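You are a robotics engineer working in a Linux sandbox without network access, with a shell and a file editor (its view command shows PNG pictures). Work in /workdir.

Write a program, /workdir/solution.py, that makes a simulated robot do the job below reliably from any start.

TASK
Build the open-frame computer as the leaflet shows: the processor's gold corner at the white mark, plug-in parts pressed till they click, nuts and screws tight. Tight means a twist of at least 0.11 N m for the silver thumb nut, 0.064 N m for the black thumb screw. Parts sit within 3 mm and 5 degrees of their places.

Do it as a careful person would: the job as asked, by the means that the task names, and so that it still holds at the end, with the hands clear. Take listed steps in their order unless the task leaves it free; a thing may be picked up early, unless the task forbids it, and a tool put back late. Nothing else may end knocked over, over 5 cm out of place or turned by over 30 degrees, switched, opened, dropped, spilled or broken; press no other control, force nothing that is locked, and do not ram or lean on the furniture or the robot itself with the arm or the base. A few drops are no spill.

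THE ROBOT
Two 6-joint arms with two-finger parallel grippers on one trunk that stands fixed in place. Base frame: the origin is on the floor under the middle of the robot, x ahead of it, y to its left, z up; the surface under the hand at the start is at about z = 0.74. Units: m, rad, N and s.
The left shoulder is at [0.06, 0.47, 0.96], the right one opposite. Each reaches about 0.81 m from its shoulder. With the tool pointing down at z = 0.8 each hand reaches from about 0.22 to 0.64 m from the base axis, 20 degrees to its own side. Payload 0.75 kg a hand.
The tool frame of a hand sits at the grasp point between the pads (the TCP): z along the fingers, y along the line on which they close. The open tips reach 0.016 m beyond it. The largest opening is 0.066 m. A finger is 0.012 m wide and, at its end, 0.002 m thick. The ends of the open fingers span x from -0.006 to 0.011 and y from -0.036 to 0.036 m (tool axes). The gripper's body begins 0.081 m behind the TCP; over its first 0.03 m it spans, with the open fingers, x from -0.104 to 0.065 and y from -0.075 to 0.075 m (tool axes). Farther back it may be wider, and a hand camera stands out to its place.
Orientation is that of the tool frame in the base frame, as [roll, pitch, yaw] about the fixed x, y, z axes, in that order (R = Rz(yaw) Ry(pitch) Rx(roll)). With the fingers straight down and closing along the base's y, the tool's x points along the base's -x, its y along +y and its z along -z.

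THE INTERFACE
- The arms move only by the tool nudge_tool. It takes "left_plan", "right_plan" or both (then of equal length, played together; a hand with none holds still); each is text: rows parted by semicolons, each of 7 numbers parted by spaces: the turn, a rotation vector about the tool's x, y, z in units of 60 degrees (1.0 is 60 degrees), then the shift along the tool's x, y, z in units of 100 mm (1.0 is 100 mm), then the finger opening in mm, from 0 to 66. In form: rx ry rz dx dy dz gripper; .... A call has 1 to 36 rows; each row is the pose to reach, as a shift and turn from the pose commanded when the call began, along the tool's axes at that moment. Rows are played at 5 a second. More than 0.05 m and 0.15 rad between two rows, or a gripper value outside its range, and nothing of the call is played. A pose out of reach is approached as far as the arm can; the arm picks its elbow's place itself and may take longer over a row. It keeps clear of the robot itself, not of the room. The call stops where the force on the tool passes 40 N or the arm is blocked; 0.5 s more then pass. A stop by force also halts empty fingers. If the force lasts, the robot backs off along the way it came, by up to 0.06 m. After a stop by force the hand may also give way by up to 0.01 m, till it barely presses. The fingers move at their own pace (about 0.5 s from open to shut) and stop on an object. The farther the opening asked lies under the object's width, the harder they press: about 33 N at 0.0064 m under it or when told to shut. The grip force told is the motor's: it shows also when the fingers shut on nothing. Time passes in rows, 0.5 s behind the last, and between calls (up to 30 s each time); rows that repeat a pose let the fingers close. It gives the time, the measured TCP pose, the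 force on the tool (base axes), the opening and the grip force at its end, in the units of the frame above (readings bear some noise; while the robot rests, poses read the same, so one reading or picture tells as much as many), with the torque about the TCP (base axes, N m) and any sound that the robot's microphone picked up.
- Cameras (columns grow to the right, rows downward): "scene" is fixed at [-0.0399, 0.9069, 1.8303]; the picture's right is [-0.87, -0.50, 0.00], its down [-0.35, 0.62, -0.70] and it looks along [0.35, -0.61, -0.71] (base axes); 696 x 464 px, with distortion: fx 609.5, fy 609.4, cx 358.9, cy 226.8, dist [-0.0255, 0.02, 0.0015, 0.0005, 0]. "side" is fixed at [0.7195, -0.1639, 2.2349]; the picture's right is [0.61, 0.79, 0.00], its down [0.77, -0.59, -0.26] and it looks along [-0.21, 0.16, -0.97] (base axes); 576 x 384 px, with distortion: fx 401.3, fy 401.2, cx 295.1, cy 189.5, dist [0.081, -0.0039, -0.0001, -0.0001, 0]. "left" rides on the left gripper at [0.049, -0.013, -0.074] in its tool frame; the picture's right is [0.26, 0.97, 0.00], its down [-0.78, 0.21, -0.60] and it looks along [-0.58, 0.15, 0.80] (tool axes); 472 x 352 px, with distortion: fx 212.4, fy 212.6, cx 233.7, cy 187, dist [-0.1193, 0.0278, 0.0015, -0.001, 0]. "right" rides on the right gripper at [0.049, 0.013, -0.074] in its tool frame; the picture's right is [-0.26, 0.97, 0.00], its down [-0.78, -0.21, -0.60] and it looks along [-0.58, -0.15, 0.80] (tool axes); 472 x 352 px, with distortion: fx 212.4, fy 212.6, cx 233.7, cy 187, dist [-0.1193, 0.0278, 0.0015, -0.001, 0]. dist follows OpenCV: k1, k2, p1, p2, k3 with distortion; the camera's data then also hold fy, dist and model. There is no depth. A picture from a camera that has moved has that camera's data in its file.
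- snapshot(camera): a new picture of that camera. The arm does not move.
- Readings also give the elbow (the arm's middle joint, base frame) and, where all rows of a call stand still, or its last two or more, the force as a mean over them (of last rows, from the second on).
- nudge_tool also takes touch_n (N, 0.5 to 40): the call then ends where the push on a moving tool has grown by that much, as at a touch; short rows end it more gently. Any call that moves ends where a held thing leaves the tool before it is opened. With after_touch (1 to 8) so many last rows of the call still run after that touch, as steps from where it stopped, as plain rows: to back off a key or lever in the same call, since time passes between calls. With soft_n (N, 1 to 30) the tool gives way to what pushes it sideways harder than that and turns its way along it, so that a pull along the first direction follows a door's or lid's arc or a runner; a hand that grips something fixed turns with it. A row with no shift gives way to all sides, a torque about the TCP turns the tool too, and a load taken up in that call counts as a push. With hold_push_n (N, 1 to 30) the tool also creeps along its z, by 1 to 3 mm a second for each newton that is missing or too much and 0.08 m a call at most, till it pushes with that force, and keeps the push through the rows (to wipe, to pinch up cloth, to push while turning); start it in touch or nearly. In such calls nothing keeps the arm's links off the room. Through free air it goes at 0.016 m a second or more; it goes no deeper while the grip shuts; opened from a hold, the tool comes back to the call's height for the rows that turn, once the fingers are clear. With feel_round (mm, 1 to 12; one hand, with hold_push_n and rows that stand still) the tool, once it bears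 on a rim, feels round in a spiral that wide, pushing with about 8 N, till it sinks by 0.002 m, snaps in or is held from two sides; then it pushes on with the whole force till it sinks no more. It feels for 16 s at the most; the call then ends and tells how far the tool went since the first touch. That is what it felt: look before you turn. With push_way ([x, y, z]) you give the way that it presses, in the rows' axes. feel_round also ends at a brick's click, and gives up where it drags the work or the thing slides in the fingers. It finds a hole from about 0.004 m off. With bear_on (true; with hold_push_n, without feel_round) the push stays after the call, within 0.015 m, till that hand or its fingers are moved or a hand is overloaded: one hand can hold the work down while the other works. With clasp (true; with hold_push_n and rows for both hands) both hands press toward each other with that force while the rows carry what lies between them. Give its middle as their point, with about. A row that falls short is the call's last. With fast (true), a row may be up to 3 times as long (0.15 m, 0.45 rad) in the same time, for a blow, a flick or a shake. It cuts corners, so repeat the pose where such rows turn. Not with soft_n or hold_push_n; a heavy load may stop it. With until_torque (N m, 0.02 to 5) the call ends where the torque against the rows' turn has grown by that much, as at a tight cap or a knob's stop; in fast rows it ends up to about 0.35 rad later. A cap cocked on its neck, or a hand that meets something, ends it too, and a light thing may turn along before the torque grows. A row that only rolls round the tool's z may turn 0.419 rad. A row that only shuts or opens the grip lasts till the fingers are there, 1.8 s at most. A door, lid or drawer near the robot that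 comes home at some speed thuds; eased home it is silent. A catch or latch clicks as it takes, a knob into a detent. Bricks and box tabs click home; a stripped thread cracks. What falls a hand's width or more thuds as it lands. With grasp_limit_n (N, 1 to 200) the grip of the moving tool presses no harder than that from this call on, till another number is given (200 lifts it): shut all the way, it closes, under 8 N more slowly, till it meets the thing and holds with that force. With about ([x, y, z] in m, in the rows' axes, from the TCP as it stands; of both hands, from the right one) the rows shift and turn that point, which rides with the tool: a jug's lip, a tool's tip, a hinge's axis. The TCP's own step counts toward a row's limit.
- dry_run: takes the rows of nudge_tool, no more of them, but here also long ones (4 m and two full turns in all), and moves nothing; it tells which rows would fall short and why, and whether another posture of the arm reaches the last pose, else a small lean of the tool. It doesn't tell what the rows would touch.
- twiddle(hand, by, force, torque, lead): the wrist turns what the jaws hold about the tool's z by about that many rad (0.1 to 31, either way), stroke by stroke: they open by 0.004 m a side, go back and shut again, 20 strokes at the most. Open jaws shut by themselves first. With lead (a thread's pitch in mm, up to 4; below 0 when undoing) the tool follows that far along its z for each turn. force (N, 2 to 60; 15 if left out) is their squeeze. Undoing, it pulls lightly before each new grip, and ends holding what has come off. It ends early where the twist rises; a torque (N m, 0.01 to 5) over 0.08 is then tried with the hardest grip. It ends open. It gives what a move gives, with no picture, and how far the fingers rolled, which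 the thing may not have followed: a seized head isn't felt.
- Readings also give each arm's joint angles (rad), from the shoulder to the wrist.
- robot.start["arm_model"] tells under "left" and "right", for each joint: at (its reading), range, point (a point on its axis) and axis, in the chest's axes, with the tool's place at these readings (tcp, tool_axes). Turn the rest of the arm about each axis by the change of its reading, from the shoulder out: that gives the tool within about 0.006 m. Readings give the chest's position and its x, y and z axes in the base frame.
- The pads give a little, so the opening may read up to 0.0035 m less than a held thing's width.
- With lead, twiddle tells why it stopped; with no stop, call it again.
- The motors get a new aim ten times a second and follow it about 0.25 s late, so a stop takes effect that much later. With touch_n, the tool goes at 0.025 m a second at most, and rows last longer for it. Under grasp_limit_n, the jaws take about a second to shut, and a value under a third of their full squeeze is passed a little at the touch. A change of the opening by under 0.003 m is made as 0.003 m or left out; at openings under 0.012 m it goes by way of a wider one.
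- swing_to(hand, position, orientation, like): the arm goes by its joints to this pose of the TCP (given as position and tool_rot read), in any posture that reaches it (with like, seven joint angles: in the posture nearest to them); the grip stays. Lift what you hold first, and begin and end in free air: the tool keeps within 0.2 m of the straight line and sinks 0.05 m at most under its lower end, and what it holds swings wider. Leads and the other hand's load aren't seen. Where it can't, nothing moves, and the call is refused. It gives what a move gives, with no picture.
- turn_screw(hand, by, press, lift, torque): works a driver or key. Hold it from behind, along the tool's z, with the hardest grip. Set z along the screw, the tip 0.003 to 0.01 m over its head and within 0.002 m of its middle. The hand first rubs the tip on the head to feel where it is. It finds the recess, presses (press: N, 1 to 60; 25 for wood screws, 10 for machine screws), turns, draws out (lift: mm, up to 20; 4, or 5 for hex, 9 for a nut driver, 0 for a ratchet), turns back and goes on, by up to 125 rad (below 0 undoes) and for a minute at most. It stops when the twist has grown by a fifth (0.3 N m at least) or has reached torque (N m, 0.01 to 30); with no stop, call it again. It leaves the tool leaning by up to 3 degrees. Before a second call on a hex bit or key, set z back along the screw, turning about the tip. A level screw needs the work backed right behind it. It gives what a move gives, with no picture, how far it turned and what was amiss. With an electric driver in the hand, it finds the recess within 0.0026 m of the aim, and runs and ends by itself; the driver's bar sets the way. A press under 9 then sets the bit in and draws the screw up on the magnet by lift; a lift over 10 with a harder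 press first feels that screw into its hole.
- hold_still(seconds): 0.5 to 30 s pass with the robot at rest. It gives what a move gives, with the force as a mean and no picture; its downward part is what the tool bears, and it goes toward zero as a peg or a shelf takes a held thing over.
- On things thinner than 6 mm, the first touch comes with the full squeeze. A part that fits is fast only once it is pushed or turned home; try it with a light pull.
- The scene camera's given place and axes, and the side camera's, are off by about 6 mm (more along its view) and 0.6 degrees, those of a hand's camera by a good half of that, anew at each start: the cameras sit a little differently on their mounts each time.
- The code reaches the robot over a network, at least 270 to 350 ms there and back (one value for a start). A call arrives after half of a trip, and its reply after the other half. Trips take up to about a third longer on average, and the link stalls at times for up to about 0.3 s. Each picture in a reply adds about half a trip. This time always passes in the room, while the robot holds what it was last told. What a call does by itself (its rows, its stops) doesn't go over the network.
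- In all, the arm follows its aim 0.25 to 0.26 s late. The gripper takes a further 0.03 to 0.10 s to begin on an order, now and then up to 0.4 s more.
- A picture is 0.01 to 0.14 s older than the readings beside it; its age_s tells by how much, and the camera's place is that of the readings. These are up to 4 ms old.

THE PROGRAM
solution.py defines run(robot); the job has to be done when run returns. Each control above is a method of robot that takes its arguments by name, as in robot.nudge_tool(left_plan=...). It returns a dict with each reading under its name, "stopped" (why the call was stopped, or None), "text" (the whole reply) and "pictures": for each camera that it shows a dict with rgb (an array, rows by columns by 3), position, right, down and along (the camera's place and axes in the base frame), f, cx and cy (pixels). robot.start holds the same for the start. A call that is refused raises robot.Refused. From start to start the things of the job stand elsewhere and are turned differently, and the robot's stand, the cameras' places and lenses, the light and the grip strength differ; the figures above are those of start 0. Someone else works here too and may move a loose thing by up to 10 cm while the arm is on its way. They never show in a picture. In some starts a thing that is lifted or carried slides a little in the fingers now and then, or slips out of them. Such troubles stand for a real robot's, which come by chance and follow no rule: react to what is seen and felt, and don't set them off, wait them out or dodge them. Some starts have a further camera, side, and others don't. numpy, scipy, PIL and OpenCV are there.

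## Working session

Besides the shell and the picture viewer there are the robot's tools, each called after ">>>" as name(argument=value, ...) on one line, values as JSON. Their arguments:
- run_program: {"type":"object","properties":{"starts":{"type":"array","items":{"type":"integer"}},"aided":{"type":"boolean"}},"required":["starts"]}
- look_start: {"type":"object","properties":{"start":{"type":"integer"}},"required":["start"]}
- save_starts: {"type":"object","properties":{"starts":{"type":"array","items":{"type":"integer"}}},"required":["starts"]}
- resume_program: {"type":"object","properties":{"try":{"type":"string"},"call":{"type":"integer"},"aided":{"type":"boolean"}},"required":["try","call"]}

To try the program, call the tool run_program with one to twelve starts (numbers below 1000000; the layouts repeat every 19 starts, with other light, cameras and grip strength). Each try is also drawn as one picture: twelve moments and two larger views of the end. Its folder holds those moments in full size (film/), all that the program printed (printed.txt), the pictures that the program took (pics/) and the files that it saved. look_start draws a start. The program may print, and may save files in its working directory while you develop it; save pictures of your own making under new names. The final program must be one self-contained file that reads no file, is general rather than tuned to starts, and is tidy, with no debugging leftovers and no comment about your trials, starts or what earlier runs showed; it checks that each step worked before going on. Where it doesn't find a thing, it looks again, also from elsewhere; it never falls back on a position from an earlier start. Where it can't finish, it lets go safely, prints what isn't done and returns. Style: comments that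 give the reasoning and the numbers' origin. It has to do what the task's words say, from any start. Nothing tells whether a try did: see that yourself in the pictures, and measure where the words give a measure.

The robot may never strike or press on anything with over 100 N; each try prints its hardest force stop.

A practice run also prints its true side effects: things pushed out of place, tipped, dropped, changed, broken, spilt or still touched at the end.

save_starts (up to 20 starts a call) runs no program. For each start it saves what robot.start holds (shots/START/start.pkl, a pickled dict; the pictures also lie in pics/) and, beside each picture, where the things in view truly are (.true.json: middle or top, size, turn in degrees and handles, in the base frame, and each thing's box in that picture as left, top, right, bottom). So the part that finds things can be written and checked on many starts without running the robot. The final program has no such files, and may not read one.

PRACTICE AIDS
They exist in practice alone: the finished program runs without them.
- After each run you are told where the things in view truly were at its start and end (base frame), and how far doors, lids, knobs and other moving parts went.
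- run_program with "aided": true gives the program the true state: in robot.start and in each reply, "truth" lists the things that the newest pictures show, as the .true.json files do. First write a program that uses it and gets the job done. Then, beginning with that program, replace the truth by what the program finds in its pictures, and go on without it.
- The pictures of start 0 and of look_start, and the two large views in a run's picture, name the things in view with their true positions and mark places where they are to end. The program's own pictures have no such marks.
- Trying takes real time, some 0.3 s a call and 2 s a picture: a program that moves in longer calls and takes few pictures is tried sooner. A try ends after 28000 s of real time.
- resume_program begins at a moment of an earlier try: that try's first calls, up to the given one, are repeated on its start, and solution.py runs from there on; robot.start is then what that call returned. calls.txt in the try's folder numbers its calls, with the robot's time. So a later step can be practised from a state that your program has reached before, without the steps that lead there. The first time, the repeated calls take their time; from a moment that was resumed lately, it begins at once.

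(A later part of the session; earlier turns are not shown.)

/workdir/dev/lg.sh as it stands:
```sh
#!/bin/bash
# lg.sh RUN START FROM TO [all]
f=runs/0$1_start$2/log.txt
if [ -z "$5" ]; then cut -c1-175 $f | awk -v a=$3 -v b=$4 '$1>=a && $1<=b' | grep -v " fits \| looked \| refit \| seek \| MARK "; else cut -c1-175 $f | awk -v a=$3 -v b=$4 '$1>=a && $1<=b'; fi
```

>>> run_program(starts=[190,199,203,206,197,200,192,194,195,198,208,214], aided=true)

```text
start 190: the program ran to its end; ended at 349 s after 109 calls; force stops 0; side effects: none; picture: runs/033_start190/film.png
truly, at the start (base frame, m): processor middle [0.284, 0.387, 0.756], turned -90.0 degrees; red socket frame middle [0.362, -0.255, 0.757], turned -90.0 degrees; cooler fan middle [0.409, 0.383, 0.792], turned -90.0 degrees; silver thumb nut middle [0.289, -0.178, 0.749], turned -22.0 degrees; silver thumb nut middle [0.303, -0.228, 0.753], turned 112.0 degrees; gold heat shield middle [0.344, 0.387, 0.752], turned -90.0 degrees; memory module middle [0.349, 0.292, 0.765], turned -90.0 degrees; memory module middle [0.35, 0.244, 0.765], turned -90.0 degrees; tower cooler middle [0.71, 0.345, 0.776], turned 101.0 degrees; sound card middle [0.439, -0.328, 0.8], turned -90.0 degrees; graphics card middle [0.606, -0.264, 0.762], turned -96.0 degrees; black thumb screw middle [0.263, -0.358, 0.753], turned 54.0 degrees; black thumb screw middle [0.312, -0.406, 0.753], turned 115.0 degrees; purple system disk middle [0.499, 0.258, 0.796], turned -90.0 degrees; open computer frame middle [0.407, 0.01, 0.801], turned -90.0 degrees; memory holder middle [0.399, 0.332, 0.754], turned -90.0 degrees
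truly, at the end (base frame, m): processor middle [0.284, 0.387, 0.756], turned -90.0 degrees; red socket frame middle [0.362, -0.255, 0.757], turned -90.0 degrees; cooler fan middle [0.409, 0.383, 0.792], turned -90.0 degrees; silver thumb nut middle [0.289, -0.178, 0.749], turned -22.0 degrees; silver thumb nut middle [0.303, -0.228, 0.753], turned 112.0 degrees; gold heat shield middle [0.344, 0.387, 0.752], turned -90.0 degrees; memory module middle [0.349, 0.292, 0.765], turned -90.0 degrees; memory module middle [0.35, 0.244, 0.765], turned -90.0 degrees; tower cooler middle [0.71, 0.345, 0.776], turned 101.0 degrees; sound card middle [0.44, -0.328, 0.8], turned -90.0 degrees; graphics card middle [0.461, -0.041, 0.812], turned -90.0 degrees; black thumb screw middle [0.263, -0.358, 0.753], turned 54.0 degrees; black thumb screw middle [0.312, -0.406, 0.753], turned 115.0 degrees; purple system disk middle [0.499, 0.258, 0.796], turned -90.0 degrees; memory holder middle [0.399, 0.332, 0.754], turned -90.0 degrees; card holder middle [0.412, -0.3, 0.761], turned -90.0 degrees
failed: []

start 199: the program ran to its end; ended at 684 s after 195 calls; force stops 0; side effects: none; picture: runs/033_start199/film.png
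truly, at the start (base frame, m): processor middle [0.295, 0.385, 0.756], turned -91.0 degrees; red socket frame middle [0.362, -0.255, 0.757], turned -90.0 degrees; cooler fan middle [0.42, 0.377, 0.792], turned -91.0 degrees; silver thumb nut middle [0.243, -0.197, 0.749], turned -87.0 degrees; silver thumb nut middle [0.294, -0.281, 0.753], turned 134.0 degrees; gold heat shield middle [0.355, 0.384, 0.752], turned -91.0 degrees; memory module middle [0.358, 0.289, 0.765], turned -91.0 degrees; memory module middle [0.357, 0.241, 0.765], turned -91.0 degrees; tower cooler middle [0.6, 0.349, 0.78], turned -24.0 degrees; sound card middle [0.439, -0.328, 0.8], turned -90.0 degrees; graphics card middle [0.572, -0.27, 0.764], turned 19.0 degrees; black thumb screw middle [0.269, -0.331, 0.753], turned 61.0 degrees; black thumb screw middle [0.328, -0.4, 0.753], turned 13.0 degrees; purple system disk middle [0.508, 0.251, 0.796], turned -91.0 degrees; open computer frame middle [0.407, 0.01, 0.801], turned -90.0 degrees; card holder middle [0.412, -0.3, 0.761], turned -90.0 degrees
truly, at the end (base frame, m): processor middle [0.295, 0.385, 0.756], turned -91.0 degrees; red socket frame middle [0.327, -0.262, 0.757], turned -87.0 degrees; cooler fan middle [0.42, 0.377, 0.792], turned -91.0 degrees; silver thumb nut middle [0.216, -0.2, 0.749], turned -87.0 degrees; silver thumb nut middle [0.26, -0.291, 0.753], turned 136.0 degrees; gold heat shield middle [0.355, 0.384, 0.752], turned -91.0 degrees; memory module middle [0.358, 0.289, 0.765], turned -91.0 degrees; memory module middle [0.357, 0.241, 0.765], turned -91.0 degrees; tower cooler middle [0.6, 0.349, 0.78], turned -24.0 degrees; sound card middle [0.408, -0.331, 0.8], turned -87.0 degrees; graphics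 card middle [0.461, -0.042, 0.812], turned -90.0 degrees; black thumb screw middle [0.238, -0.343, 0.753], turned 63.0 degrees; black thumb screw middle [0.3, -0.409, 0.753], turned 15.0 degrees; purple system disk middle [0.508, 0.251, 0.796], turned -91.0 degrees; memory holder middle [0.409, 0.328, 0.754], turned -91.0 degrees; card holder middle [0.378, -0.305, 0.761], turned -87.0 degrees
graphics card: stopped in row 9 (right hand): the held thing left the tool; the commanded pose is now the measured one; trying again
graphics card: the graphics card is not where it was; trying again
graphics card: the graphics card is not where it was; trying again
graphics card: stopped in row 17 (right hand): the held thing left the tool; the commanded pose is now the measured one; trying again
failed: []

start 203: the program ran to its end; ended at 353 s after 108 calls; force stops 0; side effects: none; picture: runs/033_start203/film.png
truly, at the start (base frame, m): processor middle [0.285, 0.389, 0.756], turned -87.0 degrees; red socket frame middle [0.362, -0.255, 0.757], turned -90.0 degrees; cooler fan middle [0.41, 0.391, 0.792], turned -87.0 degrees; silver thumb nut middle [0.292, -0.215, 0.753], turned -90.0 degrees; silver thumb nut middle [0.247, -0.255, 0.747], turned -137.0 degrees; gold heat shield middle [0.345, 0.392, 0.752], turned -87.0 degrees; memory module middle [0.355, 0.297, 0.765], turned -87.0 degrees; memory module middle [0.358, 0.249, 0.765], turned -87.0 degrees; tower cooler middle [0.593, 0.4, 0.776], turned 88.0 degrees; sound card middle [0.439, -0.328, 0.8], turned -90.0 degrees; graphics card middle [0.591, -0.262, 0.762], turned 87.0 degrees; black thumb screw middle [0.263, -0.304, 0.753], turned 63.0 degrees; black thumb screw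 middle [0.345, -0.397, 0.753], turned 46.0 degrees; purple system disk middle [0.507, 0.271, 0.796], turned -87.0 degrees; open computer frame middle [0.407, 0.01, 0.801], turned -90.0 degrees; card holder middle [0.412, -0.3, 0.761], turned -90.0 degrees
truly, at the end (base frame, m): processor middle [0.285, 0.389, 0.756], turned -87.0 degrees; red socket frame middle [0.356, -0.259, 0.757], turned -92.0 degrees; cooler fan middle [0.41, 0.391, 0.792], turned -87.0 degrees; silver thumb nut middle [0.287, -0.217, 0.753], turned -92.0 degrees; silver thumb nut middle [0.247, -0.255, 0.747], turned -137.0 degrees; gold heat shield middle [0.345, 0.392, 0.752], turned -87.0 degrees; memory module middle [0.355, 0.297, 0.765], turned -87.0 degrees; memory module middle [0.358, 0.249, 0.765], turned -87.0 degrees; tower cooler middle [0.593, 0.4, 0.776], turned 88.0 degrees; sound card middle [0.431, -0.335, 0.8], turned -91.0 degrees; graphics card middle [0.461, -0.041, 0.812], turned -90.0 degrees; black thumb screw middle [0.256, -0.305, 0.753], turned 61.0 degrees; black thumb screw middle [0.336, -0.4, 0.753], turned 43.0 degrees; purple system disk middle [0.507, 0.271, 0.796], turned -87.0 degrees; memory holder middle [0.403, 0.34, 0.754], turned -87.0 degrees; card holder middle [0.404, -0.306, 0.761], turned -92.0 degrees
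failed: []

start 206: the program ran to its end; ended at 517 s after 119 calls; force stops 0; side effects: none; picture: runs/033_start206/film.png
truly, at the start (base frame, m): processor middle [0.295, 0.362, 0.756], turned -84.0 degrees; red socket frame middle [0.362, -0.255, 0.757], turned -90.0 degrees; cooler fan middle [0.42, 0.37, 0.792], turned -84.0 degrees; silver thumb nut middle [0.276, -0.216, 0.753], turned -143.0 degrees; silver thumb nut middle [0.292, -0.265, 0.753], turned -90.0 degrees; gold heat shield middle [0.354, 0.368, 0.752], turned -84.0 degrees; memory module middle [0.369, 0.274, 0.765], turned -84.0 degrees; memory module middle [0.374, 0.227, 0.765], turned -84.0 degrees; tower cooler middle [0.6, 0.35, 0.778], turned -90.0 degrees; sound card middle [0.439, -0.328, 0.8], turned -90.0 degrees; graphics card middle [0.57, -0.302, 0.764], turned 134.0 degrees; black thumb screw middle [0.297, -0.3, 0.753], turned 50.0 degrees; black thumb screw middle [0.291, -0.406, 0.753], turned 79.0 degrees; purple system disk middle [0.522, 0.255, 0.796], turned -84.0 degrees; card holder middle [0.412, -0.3, 0.761], turned -90.0 degrees; open computer frame middle [0.407, 0.01, 0.801], turned -90.0 degrees
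truly, at the end (base frame, m): processor middle [0.295, 0.362, 0.756], turned -84.0 degrees; red socket frame middle [0.366, -0.255, 0.757], turned -91.0 degrees; cooler fan middle [0.42, 0.37, 0.792], turned -84.0 degrees; silver thumb nut middle [0.281, -0.215, 0.753], turned -144.0 degrees; silver thumb nut middle [0.296, -0.264, 0.753], turned -91.0 degrees; gold heat shield middle [0.354, 0.368, 0.752], turned -84.0 degrees; memory module middle [0.369, 0.274, 0.765], turned -84.0 degrees; memory module middle [0.374, 0.227, 0.765], turned -84.0 degrees; tower cooler middle [0.6, 0.35, 0.778], turned -90.0 degrees; sound card middle [0.442, -0.33, 0.8], turned -91.0 degrees; graphics card middle [0.576, -0.308, 0.764], turned 132.0 degrees; black thumb screw middle [0.3, -0.299, 0.753], turned 49.0 degrees; black thumb screw middle [0.292, -0.405, 0.753], turned 78.0 degrees; purple system disk middle [0.522, 0.255, 0.796], turned -84.0 degrees; memory holder middle [0.415, 0.319, 0.754], turned -84.0 degrees; card holder middle [0.415, -0.301, 0.761], turned -91.0 degrees
graphics card: something is in the way of the hand; trying again
graphics card: something is in the way of the hand; trying again
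graphics card: something is in the way of the hand; trying again
graphics card: something is in the way of the hand; trying again
graphics card: something is in the way of the hand; trying again
graphics card: something is in the way of the hand; trying again
graphics card: something is in the way of the hand; trying again
failed: ['graphics card']

start 197: the program ran to its end; ended at 209 s after 62 calls; force stops 0; side effects: none; picture: runs/033_start197/film.png
truly, at the start (base frame, m): processor middle [0.279, 0.37, 0.756], turned -86.0 degrees; red socket frame middle [0.362, -0.255, 0.757], turned -90.0 degrees; cooler fan middle [0.404, 0.373, 0.792], turned -86.0 degrees; silver thumb nut middle [0.292, -0.215, 0.753], turned -90.0 degrees; silver thumb nut middle [0.251, -0.272, 0.749], turned -92.0 degrees; gold heat shield middle [0.339, 0.374, 0.752], turned -86.0 degrees; memory module middle [0.35, 0.279, 0.765], turned -86.0 degrees; memory module middle [0.353, 0.231, 0.765], turned -86.0 degrees; tower cooler middle [0.58, 0.405, 0.78], turned -147.0 degrees; sound card middle [0.44, -0.328, 0.8], turned -90.0 degrees; graphics card middle [0.563, -0.226, 0.789], turned 43.0 degrees; black thumb screw middle [0.27, -0.312, 0.753], turned 58.0 degrees; black thumb screw middle [0.264, -0.398, 0.753], turned 3.0 degrees; purple system disk middle [0.502, 0.254, 0.796], turned -86.0 degrees; open computer frame middle [0.407, 0.01, 0.801], turned -90.0 degrees; card holder middle [0.412, -0.3, 0.761], turned -90.0 degrees
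truly, at the end (base frame, m): processor middle [0.279, 0.37, 0.756], turned -86.0 degrees; red socket frame middle [0.362, -0.255, 0.757], turned -90.0 degrees; cooler fan middle [0.404, 0.373, 0.792], turned -86.0 degrees; silver thumb nut middle [0.292, -0.215, 0.753], turned -90.0 degrees; silver thumb nut middle [0.251, -0.272, 0.749], turned -92.0 degrees; gold heat shield middle [0.339, 0.374, 0.752], turned -86.0 degrees; memory module middle [0.35, 0.279, 0.765], turned -86.0 degrees; memory module middle [0.353, 0.231, 0.765], turned -86.0 degrees; tower cooler middle [0.58, 0.405, 0.78], turned -147.0 degrees; sound card middle [0.44, -0.328, 0.8], turned -90.0 degrees; graphics card middle [0.461, -0.041, 0.812], turned -90.0 degrees; black thumb screw middle [0.27, -0.312, 0.753], turned 58.0 degrees; black thumb screw middle [0.264, -0.398, 0.753], turned 3.0 degrees; purple system disk middle [0.502, 0.254, 0.796], turned -86.0 degrees; memory holder middle [0.397, 0.322, 0.754], turned -86.0 degrees; card holder middle [0.412, -0.3, 0.761], turned -90.0 degrees
failed: []

start 200: the program ran to its end; ended at 227 s after 67 calls; force stops 0; side effects: none; picture: runs/033_start200/film.png
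truly, at the start (base frame, m): processor middle [0.297, 0.375, 0.756], turned -90.0 degrees; red socket frame middle [0.362, -0.255, 0.757], turned -90.0 degrees; cooler fan middle [0.6, 0.421, 0.786], turned 121.0 degrees; silver thumb nut middle [0.309, -0.215, 0.753], turned -172.0 degrees; silver thumb nut middle [0.25, -0.281, 0.749], turned -86.0 degrees; gold heat shield middle [0.357, 0.375, 0.752], turned -90.0 degrees; memory module middle [0.362, 0.28, 0.765], turned -90.0 degrees; memory module middle [0.362, 0.232, 0.765], turned -90.0 degrees; tower cooler middle [0.512, 0.37, 0.807], turned -90.0 degrees; sound card middle [0.439, -0.328, 0.8], turned -90.0 degrees; graphics card middle [0.517, -0.299, 0.8], turned -90.0 degrees; black thumb screw middle [0.297, -0.33, 0.759], turned -90.0 degrees; black thumb screw middle [0.27, -0.363, 0.753], turned 65.0 degrees; purple system disk middle [0.512, 0.245, 0.796], turned -90.0 degrees; open computer frame middle [0.407, 0.01, 0.801], turned -90.0 degrees; memory holder middle [0.412, 0.32, 0.754], turned -90.0 degrees
truly, at the end (base frame, m): processor middle [0.297, 0.375, 0.756], turned -90.0 degrees; red socket frame middle [0.362, -0.255, 0.757], turned -90.0 degrees; cooler fan middle [0.6, 0.421, 0.786], turned 121.0 degrees; silver thumb nut middle [0.309, -0.215, 0.753], turned -172.0 degrees; silver thumb nut middle [0.25, -0.281, 0.749], turned -86.0 degrees; gold heat shield middle [0.357, 0.375, 0.752], turned -90.0 degrees; memory module middle [0.362, 0.28, 0.765], turned -90.0 degrees; memory module middle [0.362, 0.232, 0.765], turned -90.0 degrees; tower cooler middle [0.512, 0.37, 0.807], turned -90.0 degrees; sound card middle [0.439, -0.328, 0.8], turned -90.0 degrees; graphics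 card middle [0.461, -0.041, 0.812], turned -90.0 degrees; black thumb screw middle [0.297, -0.33, 0.759], turned -90.0 degrees; black thumb screw middle [0.27, -0.363, 0.753], turned 73.0 degrees; purple system disk middle [0.512, 0.245, 0.796], turned -90.0 degrees; memory holder middle [0.412, 0.32, 0.754], turned -90.0 degrees; card holder middle [0.412, -0.3, 0.761], turned -90.0 degrees
failed: []

start 192: the program ran to its end; ended at 935 s after 301 calls; force stops 0; side effects: none; picture: runs/033_start192/film.png
truly, at the start (base frame, m): processor middle [0.297, 0.325, 0.756], turned -90.0 degrees; red socket frame middle [0.362, -0.305, 0.757], turned -90.0 degrees; cooler fan middle [0.593, 0.296, 0.786], turned -94.0 degrees; silver thumb nut middle [0.286, -0.243, 0.753], turned -34.0 degrees; silver thumb nut middle [0.292, -0.315, 0.753], turned -90.0 degrees; gold heat shield middle [0.357, 0.325, 0.752], turned -90.0 degrees; memory module middle [0.362, 0.23, 0.765], turned -90.0 degrees; memory module middle [0.362, 0.182, 0.765], turned -90.0 degrees; tower cooler middle [0.512, 0.32, 0.807], turned -90.0 degrees; sound card middle [0.439, -0.378, 0.8], turned -90.0 degrees; graphics card middle [0.57, -0.351, 0.764], turned 171.0 degrees; black thumb screw middle [0.271, -0.373, 0.753], turned -146.0 degrees; black thumb screw middle [0.255, -0.415, 0.747], turned -68.0 degrees; purple system disk middle [0.512, 0.195, 0.796], turned -90.0 degrees; open computer frame middle [0.407, -0.04, 0.801], turned -90.0 degrees; card holder middle [0.412, -0.35, 0.761], turned -90.0 degrees
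truly, at the end (base frame, m): processor middle [0.297, 0.325, 0.756], turned -90.0 degrees; red socket frame middle [0.365, -0.306, 0.757], turned -89.0 degrees; cooler fan middle [0.593, 0.296, 0.786], turned -94.0 degrees; silver thumb nut middle [0.288, -0.245, 0.753], turned -34.0 degrees; silver thumb nut middle [0.295, -0.317, 0.753], turned -89.0 degrees; gold heat shield middle [0.357, 0.325, 0.752], turned -90.0 degrees; memory module middle [0.362, 0.23, 0.765], turned -90.0 degrees; memory module middle [0.362, 0.182, 0.765], turned -90.0 degrees; tower cooler middle [0.512, 0.32, 0.807], turned -90.0 degrees; sound card middle [0.443, -0.378, 0.8], turned -89.0 degrees; graphics card middle [0.573, -0.35, 0.764], turned 172.0 degrees; black thumb screw middle [0.453, -0.179, 0.868], turned 71.0 degrees; black thumb screw middle [0.516, -0.179, 0.868], turned -107.0 degrees; purple system disk middle [0.512, 0.195, 0.796], turned -90.0 degrees; card holder middle [0.416, -0.351, 0.761], turned -89.0 degrees; green jack plug middle [0.517, 0.448, 0.747], turned -101.0 degrees
screw 1: stopped in row 4 (right hand): the held thing left the tool; the commanded pose is now the measured one; trying again
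screw 1: something is in the way of the hand; trying again
failed: ['screw 1']

start 194: the program ran to its end; ended at 852 s after 292 calls; force stops 0; side effects: none; picture: runs/033_start194/film.png
truly, at the start (base frame, m): processor middle [0.297, 0.375, 0.756], turned -90.0 degrees; red socket frame middle [0.362, -0.255, 0.757], turned -90.0 degrees; cooler fan middle [0.422, 0.37, 0.792], turned -90.0 degrees; silver thumb nut middle [0.267, -0.209, 0.753], turned -107.0 degrees; silver thumb nut middle [0.253, -0.286, 0.748], turned -5.0 degrees; gold heat shield middle [0.357, 0.375, 0.752], turned -90.0 degrees; memory module middle [0.362, 0.28, 0.765], turned -90.0 degrees; memory module middle [0.362, 0.232, 0.765], turned -90.0 degrees; tower cooler middle [0.554, 0.398, 0.781], turned -105.0 degrees; sound card middle [0.439, -0.328, 0.8], turned -90.0 degrees; graphics card middle [0.594, -0.293, 0.763], turned -134.0 degrees; black thumb screw middle [0.222, -0.322, 0.747], turned 136.0 degrees; black thumb screw middle [0.248, -0.4, 0.747], turned 149.0 degrees; purple system disk middle [0.512, 0.245, 0.796], turned -90.0 degrees; card holder middle [0.412, -0.3, 0.761], turned -90.0 degrees; open computer frame middle [0.407, 0.01, 0.801], turned -90.0 degrees
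truly, at the end (base frame, m): processor middle [0.297, 0.375, 0.756], turned -90.0 degrees; red socket frame middle [0.364, -0.255, 0.757], turned -90.0 degrees; cooler fan middle [0.422, 0.37, 0.792], turned -90.0 degrees; silver thumb nut middle [0.27, -0.209, 0.753], turned -107.0 degrees; silver thumb nut middle [0.255, -0.286, 0.747], turned -5.0 degrees; gold heat shield middle [0.357, 0.375, 0.752], turned -90.0 degrees; memory module middle [0.362, 0.28, 0.765], turned -90.0 degrees; memory module middle [0.362, 0.232, 0.765], turned -90.0 degrees; tower cooler middle [0.554, 0.398, 0.781], turned -105.0 degrees; sound card middle [0.442, -0.335, 0.8], turned -90.0 degrees; graphics card middle [0.596, -0.293, 0.763], turned -134.0 degrees; black thumb screw middle [0.451, -0.13, 0.868], turned -40.0 degrees; black thumb screw middle [0.514, -0.131, 0.868], turned -124.0 degrees; purple system disk middle [0.512, 0.245, 0.796], turned -90.0 degrees; memory holder middle [0.412, 0.32, 0.754], turned -90.0 degrees; card holder middle [0.415, -0.3, 0.761], turned -90.0 degrees
failed: []

start 195: the program ran to its end; ended at 779 s after 245 calls; force stops 0; side effects: none; picture: runs/033_start195/film.png
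truly, at the start (base frame, m): processor middle [0.275, 0.284, 0.756], turned -93.0 degrees; red socket frame middle [0.376, -0.359, 0.757], turned -87.0 degrees; cooler fan middle [0.4, 0.273, 0.792], turned -93.0 degrees; silver thumb nut middle [0.281, -0.28, 0.749], turned 4.0 degrees; silver thumb nut middle [0.307, -0.372, 0.753], turned -87.0 degrees; gold heat shield middle [0.335, 0.281, 0.752], turned -93.0 degrees; memory module middle [0.336, 0.186, 0.765], turned -93.0 degrees; memory module middle [0.334, 0.138, 0.765], turned -93.0 degrees; tower cooler middle [0.539, 0.321, 0.781], turned 146.0 degrees; sound card middle [0.457, -0.428, 0.8], turned -87.0 degrees; graphics card middle [0.657, -0.459, 0.758], turned -74.0 degrees; black thumb screw middle [0.253, -0.434, 0.747], turned -90.0 degrees; black thumb screw middle [0.285, -0.479, 0.753], turned -13.0 degrees; purple system disk middle [0.484, 0.144, 0.796], turned -93.0 degrees; open computer frame middle [0.407, -0.09, 0.801], turned -90.0 degrees; card holder middle [0.428, -0.402, 0.761], turned -87.0 degrees
truly, at the end (base frame, m): processor middle [0.275, 0.284, 0.756], turned -93.0 degrees; red socket frame middle [0.376, -0.359, 0.757], turned -87.0 degrees; cooler fan middle [0.4, 0.273, 0.792], turned -93.0 degrees; silver thumb nut middle [0.281, -0.28, 0.749], turned 4.0 degrees; silver thumb nut middle [0.307, -0.372, 0.753], turned -87.0 degrees; gold heat shield middle [0.335, 0.281, 0.752], turned -93.0 degrees; memory module middle [0.336, 0.186, 0.765], turned -93.0 degrees; memory module middle [0.334, 0.138, 0.765], turned -93.0 degrees; tower cooler middle [0.539, 0.321, 0.781], turned 146.0 degrees; sound card middle [0.457, -0.428, 0.8], turned -87.0 degrees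; graphics card middle [0.657, -0.459, 0.758], turned -74.0 degrees; black thumb screw middle [0.514, -0.231, 0.868], turned -121.0 degrees; black thumb screw middle [0.451, -0.23, 0.868], turned -79.0 degrees; purple system disk middle [0.484, 0.144, 0.796], turned -93.0 degrees; card holder middle [0.428, -0.402, 0.761], turned -87.0 degrees; yellow jack plug middle [0.517, 0.468, 0.747], turned -114.0 degrees
failed: []

start 198: the program ran to its end; ended at 807 s after 258 calls; force stops 0; side effects: none; picture: runs/033_start198/film.png
truly, at the start (base frame, m): processor middle [0.297, 0.375, 0.756], turned -90.0 degrees; red socket frame middle [0.362, -0.255, 0.757], turned -90.0 degrees; cooler fan middle [0.597, 0.358, 0.786], turned 72.0 degrees; silver thumb nut middle [0.25, -0.241, 0.749], turned -92.0 degrees; silver thumb nut middle [0.278, -0.295, 0.753], turned -95.0 degrees; gold heat shield middle [0.357, 0.375, 0.752], turned -90.0 degrees; memory module middle [0.362, 0.28, 0.765], turned -90.0 degrees; memory module middle [0.362, 0.232, 0.765], turned -90.0 degrees; tower cooler middle [0.512, 0.37, 0.807], turned -90.0 degrees; sound card middle [0.439, -0.328, 0.8], turned -90.0 degrees; graphics card middle [0.594, -0.317, 0.762], turned -72.0 degrees; black thumb screw middle [0.26, -0.341, 0.753], turned 43.0 degrees; black thumb screw middle [0.262, -0.408, 0.753], turned -50.0 degrees; purple system disk middle [0.512, 0.245, 0.796], turned -90.0 degrees; open computer frame middle [0.407, 0.01, 0.801], turned -90.0 degrees; memory holder middle [0.412, 0.32, 0.754], turned -90.0 degrees
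truly, at the end (base frame, m): processor middle [0.297, 0.375, 0.756], turned -90.0 degrees; red socket frame middle [0.362, -0.255, 0.757], turned -90.0 degrees; cooler fan middle [0.597, 0.358, 0.786], turned 72.0 degrees; silver thumb nut middle [0.355, 0.031, 0.777], turned 68.0 degrees; silver thumb nut middle [0.355, -0.057, 0.777], turned 161.0 degrees; gold heat shield middle [0.357, 0.375, 0.752], turned -90.0 degrees; memory module middle [0.362, 0.28, 0.765], turned -90.0 degrees; memory module middle [0.362, 0.232, 0.765], turned -90.0 degrees; tower cooler middle [0.512, 0.37, 0.807], turned -90.0 degrees; sound card middle [0.44, -0.328, 0.8], turned -90.0 degrees; graphics card middle [0.594, -0.317, 0.762], turned -72.0 degrees; black thumb screw middle [0.26, -0.341, 0.753], turned 43.0 degrees; black thumb screw middle [0.262, -0.408, 0.753], turned -50.0 degrees; purple system disk middle [0.512, 0.245, 0.796], turned -90.0 degrees; memory holder middle [0.412, 0.32, 0.754], turned -90.0 degrees; card holder middle [0.412, -0.3, 0.761], turned -90.0 degrees
failed: []

start 208: the program ran to its end; ended at 884 s after 281 calls; force stops 0; side effects: none; picture: runs/033_start208/film.png
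truly, at the start (base frame, m): processor middle [0.247, 0.425, 0.756], turned -90.0 degrees; red socket frame middle [0.317, -0.204, 0.757], turned -91.0 degrees; cooler fan middle [0.372, 0.42, 0.792], turned -90.0 degrees; silver thumb nut middle [0.236, -0.12, 0.749], turned 3.0 degrees; silver thumb nut middle [0.239, -0.177, 0.753], turned 43.0 degrees; gold heat shield middle [0.307, 0.425, 0.752], turned -90.0 degrees; memory module middle [0.312, 0.33, 0.765], turned -90.0 degrees; memory module middle [0.312, 0.282, 0.765], turned -90.0 degrees; tower cooler middle [0.537, 0.453, 0.781], turned 0.0 degrees; sound card middle [0.393, -0.279, 0.8], turned -91.0 degrees; graphics card middle [0.472, -0.252, 0.8], turned -91.0 degrees; black thumb screw middle [0.221, -0.256, 0.753], turned -168.0 degrees; black thumb screw middle [0.221, -0.301, 0.753], turned -167.0 degrees; purple system disk middle [0.462, 0.295, 0.796], turned -90.0 degrees; card holder middle [0.366, -0.25, 0.761], turned -91.0 degrees; open computer frame middle [0.357, 0.06, 0.801], turned -90.0 degrees
truly, at the end (base frame, m): processor middle [0.247, 0.425, 0.756], turned -90.0 degrees; red socket frame middle [0.317, -0.204, 0.757], turned -91.0 degrees; cooler fan middle [0.372, 0.42, 0.792], turned -90.0 degrees; silver thumb nut middle [0.313, -0.536, 0.749], turned -33.0 degrees; silver thumb nut middle [0.305, -0.006, 0.777], turned -63.0 degrees; gold heat shield middle [0.307, 0.425, 0.752], turned -90.0 degrees; memory module middle [0.312, 0.33, 0.765], turned -90.0 degrees; memory module middle [0.312, 0.282, 0.765], turned -90.0 degrees; tower cooler middle [0.537, 0.453, 0.781], turned 0.0 degrees; sound card middle [0.393, -0.279, 0.8], turned -91.0 degrees; graphics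 card middle [0.472, -0.252, 0.8], turned -91.0 degrees; black thumb screw middle [0.221, -0.255, 0.753], turned 106.0 degrees; black thumb screw middle [0.221, -0.3, 0.753], turned 106.0 degrees; purple system disk middle [0.462, 0.295, 0.796], turned -90.0 degrees; memory holder middle [0.362, 0.37, 0.754], turned -90.0 degrees; blue jack plug middle [0.467, -0.523, 0.747], turned 94.0 degrees
nut 1: the nut does not sit in its place; trying again
nut 2: the nut was not found; trying again
failed: ['nut 2']

start 214: the program ran to its end; ended at 970 s after 330 calls; force stops 0; side effects: none; picture: runs/033_start214/film.png
truly, at the start (base frame, m): processor middle [0.275, 0.284, 0.756], turned -93.0 degrees; red socket frame middle [0.376, -0.359, 0.757], turned -87.0 degrees; cooler fan middle [0.4, 0.273, 0.792], turned -93.0 degrees; silver thumb nut middle [0.281, -0.28, 0.749], turned 4.0 degrees; silver thumb nut middle [0.307, -0.372, 0.753], turned -87.0 degrees; gold heat shield middle [0.335, 0.281, 0.752], turned -93.0 degrees; memory module middle [0.336, 0.186, 0.765], turned -93.0 degrees; memory module middle [0.334, 0.138, 0.765], turned -93.0 degrees; tower cooler middle [0.539, 0.321, 0.781], turned 146.0 degrees; sound card middle [0.457, -0.428, 0.8], turned -87.0 degrees; graphics card middle [0.657, -0.459, 0.758], turned -74.0 degrees; black thumb screw middle [0.253, -0.434, 0.747], turned -90.0 degrees; black thumb screw middle [0.285, -0.479, 0.753], turned -13.0 degrees; purple system disk middle [0.484, 0.144, 0.796], turned -93.0 degrees; open computer frame middle [0.407, -0.09, 0.801], turned -90.0 degrees; card holder middle [0.428, -0.402, 0.761], turned -87.0 degrees
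truly, at the end (base frame, m): processor middle [0.275, 0.284, 0.756], turned -93.0 degrees; red socket frame middle [0.376, -0.359, 0.757], turned -87.0 degrees; cooler fan middle [0.4, 0.273, 0.792], turned -93.0 degrees; silver thumb nut middle [0.354, -0.157, 0.777], turned -64.0 degrees; silver thumb nut middle [0.354, -0.069, 0.779], turned -79.0 degrees; gold heat shield middle [0.335, 0.281, 0.752], turned -93.0 degrees; memory module middle [0.336, 0.186, 0.765], turned -93.0 degrees; memory module middle [0.334, 0.138, 0.765], turned -93.0 degrees; tower cooler middle [0.539, 0.321, 0.781], turned 146.0 degrees; sound card middle [0.457, -0.428, 0.8], turned -87.0 degrees; graphics card middle [0.657, -0.459, 0.758], turned -74.0 degrees; black thumb screw middle [0.253, -0.434, 0.747], turned -90.0 degrees; black thumb screw middle [0.285, -0.479, 0.753], turned -13.0 degrees; purple system disk middle [0.484, 0.144, 0.796], turned -93.0 degrees; card holder middle [0.428, -0.402, 0.761], turned -87.0 degrees; yellow jack plug middle [0.517, 0.468, 0.747], turned -114.0 degrees
nut 2: the fingers do not hold the part; trying again
nut 2: the fingers do not hold the part; trying again
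nut 2: the fingers do not hold the part; trying again
failed: ['nut 2']
```

>>> run_program(starts=[999], aided=true)

```text
start 999: the program ran to its end; ended at 0 s after 0 calls; force stops 0; side effects: none; picture: runs/034_start999/film.png
truly, at the start (base frame, m): processor middle [0.279, 0.394, 0.756], turned -94.0 degrees; red socket frame middle [0.362, -0.255, 0.757], turned -90.0 degrees; cooler fan middle [0.404, 0.38, 0.792], turned -94.0 degrees; silver thumb nut middle [0.272, -0.24, 0.753], turned 107.0 degrees; silver thumb nut middle [0.305, -0.277, 0.753], turned 140.0 degrees; gold heat shield middle [0.339, 0.39, 0.752], turned -94.0 degrees; memory module middle [0.338, 0.294, 0.765], turned -94.0 degrees; memory module middle [0.334, 0.247, 0.765], turned -94.0 degrees; tower cooler middle [0.584, 0.36, 0.778], turned -129.0 degrees; sound card middle [0.439, -0.328, 0.8], turned -90.0 degrees; graphics card middle [0.517, -0.299, 0.8], turned -90.0 degrees; black thumb screw middle [0.233, -0.319, 0.747], turned 24.0 degrees; black thumb screw middle [0.26, -0.387, 0.753], turned 69.0 degrees; purple system disk middle [0.485, 0.249, 0.796], turned -94.0 degrees; card holder middle [0.412, -0.3, 0.761], turned -90.0 degrees; open computer frame middle [0.407, 0.01, 0.801], turned -90.0 degrees
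truly, at the end (base frame, m): processor middle [0.279, 0.394, 0.756], turned -94.0 degrees; red socket frame middle [0.362, -0.255, 0.757], turned -90.0 degrees; cooler fan middle [0.404, 0.38, 0.792], turned -94.0 degrees; silver thumb nut middle [0.272, -0.24, 0.753], turned 107.0 degrees; silver thumb nut middle [0.305, -0.277, 0.753], turned 140.0 degrees; gold heat shield middle [0.339, 0.39, 0.752], turned -94.0 degrees; memory module middle [0.338, 0.294, 0.765], turned -94.0 degrees; memory module middle [0.334, 0.247, 0.765], turned -94.0 degrees; tower cooler middle [0.584, 0.36, 0.778], turned -129.0 degrees; sound card middle [0.439, -0.328, 0.8], turned -90.0 degrees; graphics card middle [0.517, -0.299, 0.8], turned -90.0 degrees; black thumb screw middle [0.233, -0.319, 0.747], turned 24.0 degrees; black thumb screw middle [0.26, -0.387, 0.753], turned 69.0 degrees; purple system disk middle [0.485, 0.249, 0.796], turned -94.0 degrees; card holder middle [0.412, -0.3, 0.761], turned -90.0 degrees; open computer frame middle [0.407, 0.01, 0.801], turned -90.0 degrees
Sat Dec 26 23:57:22 2026
```

```bash
cd /workdir; ls -l --time-style=full-iso runs/033_start*/log.txt | awk '{print $7,$9}'; grep -h "TOOK\|FAILED" runs/033_start*/log.txt | cut -c1-110; dev/lg.sh 33 206 0 200 | cut -c1-190 | sed -n 20,75p
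```

```text
23:39:31.767881318 runs/033_start190/log.txt
23:55:31.816284132 runs/033_start192/log.txt
23:52:39.384722979 runs/033_start194/log.txt
23:51:04.745894687 runs/033_start195/log.txt
23:33:11.752585482 runs/033_start197/log.txt
23:52:36.893622412 runs/033_start198/log.txt
23:50:08.368539827 runs/033_start199/log.txt
23:35:17.244616170 runs/033_start200/log.txt
23:38:59.284836705 runs/033_start203/log.txt
23:46:33.491646093 runs/033_start206/log.txt
23:53:15.936992791 runs/033_start208/log.txt
23:55:32.230842731 runs/033_start214/log.txt
107 339 TOOK graphics card 217 real 904 cpu 133
179 588 FAILED screw 1 on.py", line 2680, in stroke
188 605 TOOK screw 1 474 real 1.28e+03 cpu 191
300 931 TOOK screw 2 326 real 1.82e+03 cpu 239
174 543 TOOK screw 1 406 real 1.16e+03 cpu 126
291 848 TOOK screw 2 305 real 1.65e+03 cpu 151
135 437 TOOK screw 1 318 real 989 cpu 96.6
244 776 TOOK screw 2 338 real 1.55e+03 cpu 143
60 199 TOOK graphics card 91.3 real 563 cpu 79.4
127 407 TOOK nut 1 272 real 1.03e+03 cpu 105
257 802 TOOK nut 2 395 real 1.73e+03 cpu 152
193 674 TOOK graphics card 445 real 1.54e+03 cpu 311
65 218 TOOK graphics card 69.4 real 650 cpu 97.4
106 343 TOOK graphics card 232 real 909 cpu 119
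116 508 FAILED graphics card Trouble('the graphics card could not be fitted')
119 516 TOOK graphics card 397 real 1.33e+03 cpu 386
137 422 TOOK nut 1 328 real 1.01e+03 cpu 91.1
277 873 FAILED nut 2                  ~~~~~~~~~~^^^^^^^^
281 884 TOOK nut 2 461 real 1.77e+03 cpu 219
155 493 TOOK nut 1 360 real 1.06e+03 cpu 115
321 953 FAILED nut 2 on.py", line 2680, in stroke
330 970 TOOK nut 2 476 real 1.82e+03 cpu 217
48 194    truth graphics card 194 [0.573 -0.306 0.764] 133 92 [0.74 0.788]
50 232 confirm graphics card 0.438
51 236 blocked [-3.8 17.3 3.4] [-5.7 -1.2 -0.1]
52 237 TROUBLE graphics card something is in the way of the hand
58 248 again 0.60/2.28
58 248 LEG graphics card right 16.8 False [-0.179 0.187 -0.966] [-0.19 0.176 -0.966] [0.573 -0.376 0.75] [0.997 -0.056 -0.047] True SHOVE
58 248    truth graphics card 248 [0.573 -0.306 0.764] 133 92 [0.74 0.788]
58 248    truth graphics card 248 [0.573 -0.306 0.764] 133 92 [0.74 0.788]
60 281 confirm graphics card 0.449
61 285 blocked [-7.6 16.6 5.1] [-8.5 -2.1 1.1]
62 286 TROUBLE graphics card something is in the way of the hand
70 300 again 0.59/2.29
70 300 LEG graphics card right 17.9 False [-0.074 0.008 -0.997] [0.06 0.026 -0.998] [0.433 -0.605 0.816] [0 -1 0] False 
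73 342 confirm graphics card 0.603
74 346 blocked [-12.4 19.5 0.8] [14.1 5.2 5.2]
75 347 TROUBLE graphics card something is in the way of the hand
83 360 again 0.65/2.60
83 360 LEG graphics card right 18.3 False [0.187 0.179 -0.966] [0.19 0.175 -0.966] [0.584 -0.329 0.751] [0.998 -0.051 -0.046] True SHOVE
83 360    truth graphics card 360 [0.574 -0.306 0.764] 133 92 [0.74 0.788]
83 360    truth graphics card 360 [0.574 -0.306 0.764] 133 92 [0.74 0.788]
86 404 confirm graphics card 0.354
87 408 blocked [-4.5 16.2 4.2] [-2.7 -0.7 0.6]
88 409 TROUBLE graphics card something is in the way of the hand
96 423 again 0.63/2.28
96 423 LEG graphics card right 20.2 False [0.355 0.063 -0.933] [0.062 0.028 -0.998] [0.588 -0.556 0.816] [0 -1 0] False 
98 456 confirm graphics card 0.48
99 460 blocked [-12.4 15.4 -6] [-2 0 6.7]
100 461 TROUBLE graphics card something is in the way of the hand
108 475 again 0.55/2.34
108 475 LEG graphics card right 12.4 False [-0.152 0.103 -0.983] [0.06 0.027 -0.998] [0.588 -0.556 0.816] [0 -1 0] False 
110 496 confirm graphics card 0.403
111 500 blocked [-10.4 19.4 2.7] [13.4 5.1 3.5]
112 501 TROUBLE graphics card something is in the way of the hand
116 508 FAILED graphics card Trouble('the graphics card could not be fitted')
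119 516 TOOK graphics card 397 real 1.33e+03 cpu 386
119 516 END [graphics card] []
```

```bash
cd /workdir; dev/lg.sh 33 206 0 60 all | cut -c1-200 | tail -22; echo; dev/lg.sh 33 208 20 300 | cut -c1-200 | grep -v "rolled\|  off\| off \|fits\|ring\|settle" | head -90
```

```text
34 164 settle [4.9 -7.4 -3.5] [-0.713 -0.138 -0.45]
35 168 settle [4.8 -8.1 -1.9] [-0.245 -0.045 -0.708]
36 170 settle [4.3 -8.2 -1.7] [-0.172 0.037 -0.708]
37 173 settle [4.1 -8.2 -1.5] [-0.138 0.243 -0.886]
38 175 settle [3.7 -8.2 -1.3] [-0.223 0.236 -0.719]
39 178 settle [3.3 -8.1 -1.3] [-0.26 0.112 -0.599]
40 180 settle [3.1 -8 -1.2] [-0.223 0.153 -0.599]
40 180 TROUBLE graphics card something is in the way of the hand
48 194 again 0.55/2.30
48 194 LEG graphics card right 16.4 False [0 0 -1] [0 0 -1] [0.576 -0.329 0.75] [0.998 -0.05 -0.044] True SHOVE
48 194    truth graphics card 194 [0.573 -0.306 0.764] 133 92 [0.74 0.788]
48 194    truth graphics card 194 [0.573 -0.306 0.764] 133 92 [0.74 0.788]
50 232 refit right tray 0.172 158 0.303 [1.3 -2.5 0.4]
50 232 confirm graphics card 0.438
51 236 blocked [-3.8 17.3 3.4] [-5.7 -1.2 -0.1]
52 237 TROUBLE graphics card something is in the way of the hand
58 248 refit right tray 0.294 192 0.524 [2.5 -1.4 1]
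58 248 again 0.60/2.28
58 248 LEG graphics card right 16.8 False [-0.179 0.187 -0.966] [-0.19 0.176 -0.966] [0.573 -0.376 0.75] [0.997 -0.056 -0.047] True SHOVE
58 248    truth graphics card 248 [0.573 -0.306 0.764] 133 92 [0.74 0.788]
58 248    truth graphics card 248 [0.573 -0.306 0.764] 133 92 [0.74 0.788]
60 281 confirm graphics card 0.449

23 85 marks n0.96@245,-177 s0.66@236,-303 s0.60@232,-258 s0.30@306,-263 n0.22@242,-121 s0.12@244,-125 n0.02@167,-255 n0.00@219,-290 n-0.11@230,-375
24 94 not found []
24 94 STEP nut 1
30 108 marks n0.94@245,-177 s0.61@233,-259 s0.49@235,-304 n0.27@243,-120 s0.26@271,-347 s0.14@242,-133 n-0.13@233,-72 n-0.22@236,-418 n-0.25@235,-374
32 119 inspect nut 1 0.837 0.539 [244.2 -176.5 753.7] [0 0 1]
34 126 inspect nut 1 1.09 0.725 [244.9 -176.5 753.6] [0 0 1]
34 126 as other 0.295
34 126 LEG nut 1 right 0.974 True [-0.071 -0.111 -0.991] [-0.067 0.113 -0.991] [0.309 -0.006 0.775] [-0 0.001 1] True 
36 136 confirm nut 1 1.31
45 157 shut 16.8 17.4 6.1
46 159 shut 16.1 17.4 28.8
48 160 lifted 16.1 [-1.4 -0.3 -1.1 0.1 -1 0]
52 174 over [1 -0.9 37.2] [1.5 0.6 -0.1] [-4 -7.7 -1.8] 16.1
58 185 hover [4 -2.1 12.9] [0.066 0.175 0.069] [-2.1 -3.4 -1] 16.1
64 198 down [-0.4 0.7 6.2] [0.401 -0.016 0.122] [0.4 1.4 -0.4] 16.1
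70 218 seen [-0.4 1 5.5] [1.4 0.6 0.1] [5.2 9.5 3.5] 16.1
71 222 slid [-0.3 0.9 5.4] [0.579 -0.161 0.14] [0 0.3 1.8] 16.1
73 222 home? [-0.4 1.2 5.4] [1.6 0.4 0.2] [0 0.3 1.8] 16.1
78 230 let go [0 1.6 6.8] [1.6 0.1 0.1]
78 230    truth silver thumb nut 230 [0.236 -0.12 0.749] 3 90 [0.736 0.761]
78 230    truth silver thumb nut 230 [0.305 -0.006 0.781] -61 0 [0.774 0.788]
78 230 TROUBLE nut 1 the nut does not sit in its place
88 258 again 0.60/1.37 0.64/1.13 0.64/1.16
94 271 twist right [0.001 0.004 -1] [0.2 1.1 0.9] [1.1 0.8 1.2 0 1.1 1.6]
128 407   * nudge_tool stopped in row 18 (right hand): the torque grew by the amount asked; the commanded pose is now the measured one stopped in row 18 (right hand): the torq
132 414   * nudge_tool stopped in row 7 (right hand): the torque grew by the amount asked; the commanded pose is now the measured one stopped in row 7 (right hand): the torque
133 417 tight 16.4 [0.02 0.09 0.35]
137 422 TOOK nut 1 328 real 1.01e+03 cpu 91.1
137 422 STEP nut 2
143 437 marks s0.47@235,-305 s0.45@233,-255 s0.32@306,-266 s0.29@266,-350 n0.15@242,-120 s0.13@242,-133 n0.05@309,-140 n-0.11@222,-287 n-0.14@233,-91
145 446 inspect nut 2 0.372 0.319 [242.4 -119.8 748.8] [-0.105 0.995 0]
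147 452 inspect nut 2 0.497 0.288 [241.7 -119.8 748.8] [-0.105 0.995 0]
147 452 as other 0.112
147 452 LEG nut 2 right 11.6 False [-0.323 -0.178 -0.929] [-0.356 0.075 -0.932] [0.316 -0.54 0.749] [-1 0 0] True 
149 485 confirm nut 2 0.416
154 496 shut 16.8 17.4 7.2
155 498 shut 16.1 17.4 32.7
157 499 lifted 16.1 [-1.3 -0 -0.4 0 -1.6 -0]
160 511 tilt 0.294 [-1.5 2 27.3]
163 514 tilt 0.259 [-0.9 2 9]
169 525 inspect nut 2 0.178 0.177 [321 -536.1 748.8] [-0.914 -0.407 0]
171 531 inspect nut 2 0.104 0.0962 [321 -535.4 748.8] [0.5 0.866 0]
179 548 marks s0.19@456,-522 n0.10@321,-536 s0.09@456,-565 s0.07@320,-547 n0.00@449,-565 s0.00@212,-537 s-0.03@356,-579 n-0.13@232,-537 n-0.13@227,-415
181 557 inspect nut 2 0.252 0.244 [321.4 -535.5 748.8] [0.5 0.866 0]
183 562 inspect nut 2 0.164 0.157 [322.1 -533.4 748.8] [-0.5 -0.866 0]
185 572 inspect nut 2 0.244 0.184 [321.4 -535.5 748.8] [0.5 0.866 0]
187 577 inspect nut 2 0.173 0.0963 [321.4 -534.8 748.8] [0.5 0.866 0]
193 593 marks s0.60@234,-258 s0.59@235,-303 s0.39@322,-141 s0.17@266,-348 s0.15@266,-346 n-0.04@216,-291 n-0.07@236,-175 n-0.15@241,-107 n-0.19@232,-86
213 654 marks s0.44@266,-347 s0.43@235,-256 s0.36@236,-299 n0.10@416,-360 s0.07@325,-5 n0.03@321,-535 n0.00@462,-353 n0.00@459,-350 s-0.00@396,-98
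216 677 inspect nut 2 0.427 0.296 [424.5 -357.3 753.7] [0 0 1]
218 684 inspect nut 2 0.344 0.214 [421.7 -348.2 754.8] [0.195 -0.195 0.961]
220 689 inspect nut 2 0.337 0.203 [422.4 -350.3 754.7] [0.195 -0.195 0.961]
220 689 as other 0.448
238 739 marks s0.42@233,-256 s0.25@353,-259 s0.24@502,-524 n0.21@478,-523 s0.18@510,-572 s0.18@392,-265 n0.12@477,-566 n0.12@517,-524 n0.11@322,-536
240 750 inspect nut 2 0.165 0.146 [477.5 -522 748.8] [-0.105 0.995 0]
242 755 inspect nut 2 0.102 0.101 [476.8 -525.5 748.8] [0.5 -0.866 0]
244 763 inspect nut 2 0.0818 0.0618 [478.2 -522.7 748.8] [0.105 0.995 0]
246 767 inspect nut 2 0.117 0.116 [479 -565.7 748.8] [-0.105 0.995 0]
248 773 inspect nut 2 0.154 0.116 [477.6 -565.7 748.8] [0.105 0.995 0]
250 778 inspect nut 2 0.168 0.124 [478.3 -565.7 748.8] [-0.105 0.995 0]
253 789 inspect nut 2 0.104 0.0597 [478.3 -565.7 748.8] [0.105 0.995 0]
255 793 inspect nut 2 0 0 [507.6 -532.6 748] [0 0 1]
257 797 inspect nut 2 0.334 0.189 [493.7 -343.3 753.6] [0 0 1]
259 804 inspect nut 2 0.286 0.144 [492.3 -341.9 753.5] [0 0 1]
262 818 inspect nut 2 0.228 0.141 [493.7 -342.6 754.6] [0.195 -0.195 0.961]
264 829 inspect nut 2 0.217 0.134 [494.4 -344 754.6] [0.195 -0.195 0.961]
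264 829 as other 0.425
264 829 TROUBLE nut 2 the nut was not found
274 857 marks s0.22@440,-565 s0.20@439,-522 n0.00@322,-534 n0.00@454,-576 s0.00@209,-600 s-0.04@333,-543 s-0.10@211,-433 n-0.11@227,-432 n-0.12@231,-569
277 873 FAILED nut 2                  ~~~~~~~~~~^^^^^^^^
281 884 TOOK nut 2 461 real 1.77e+03 cpu 219
281 884 END [nut 2] []
```

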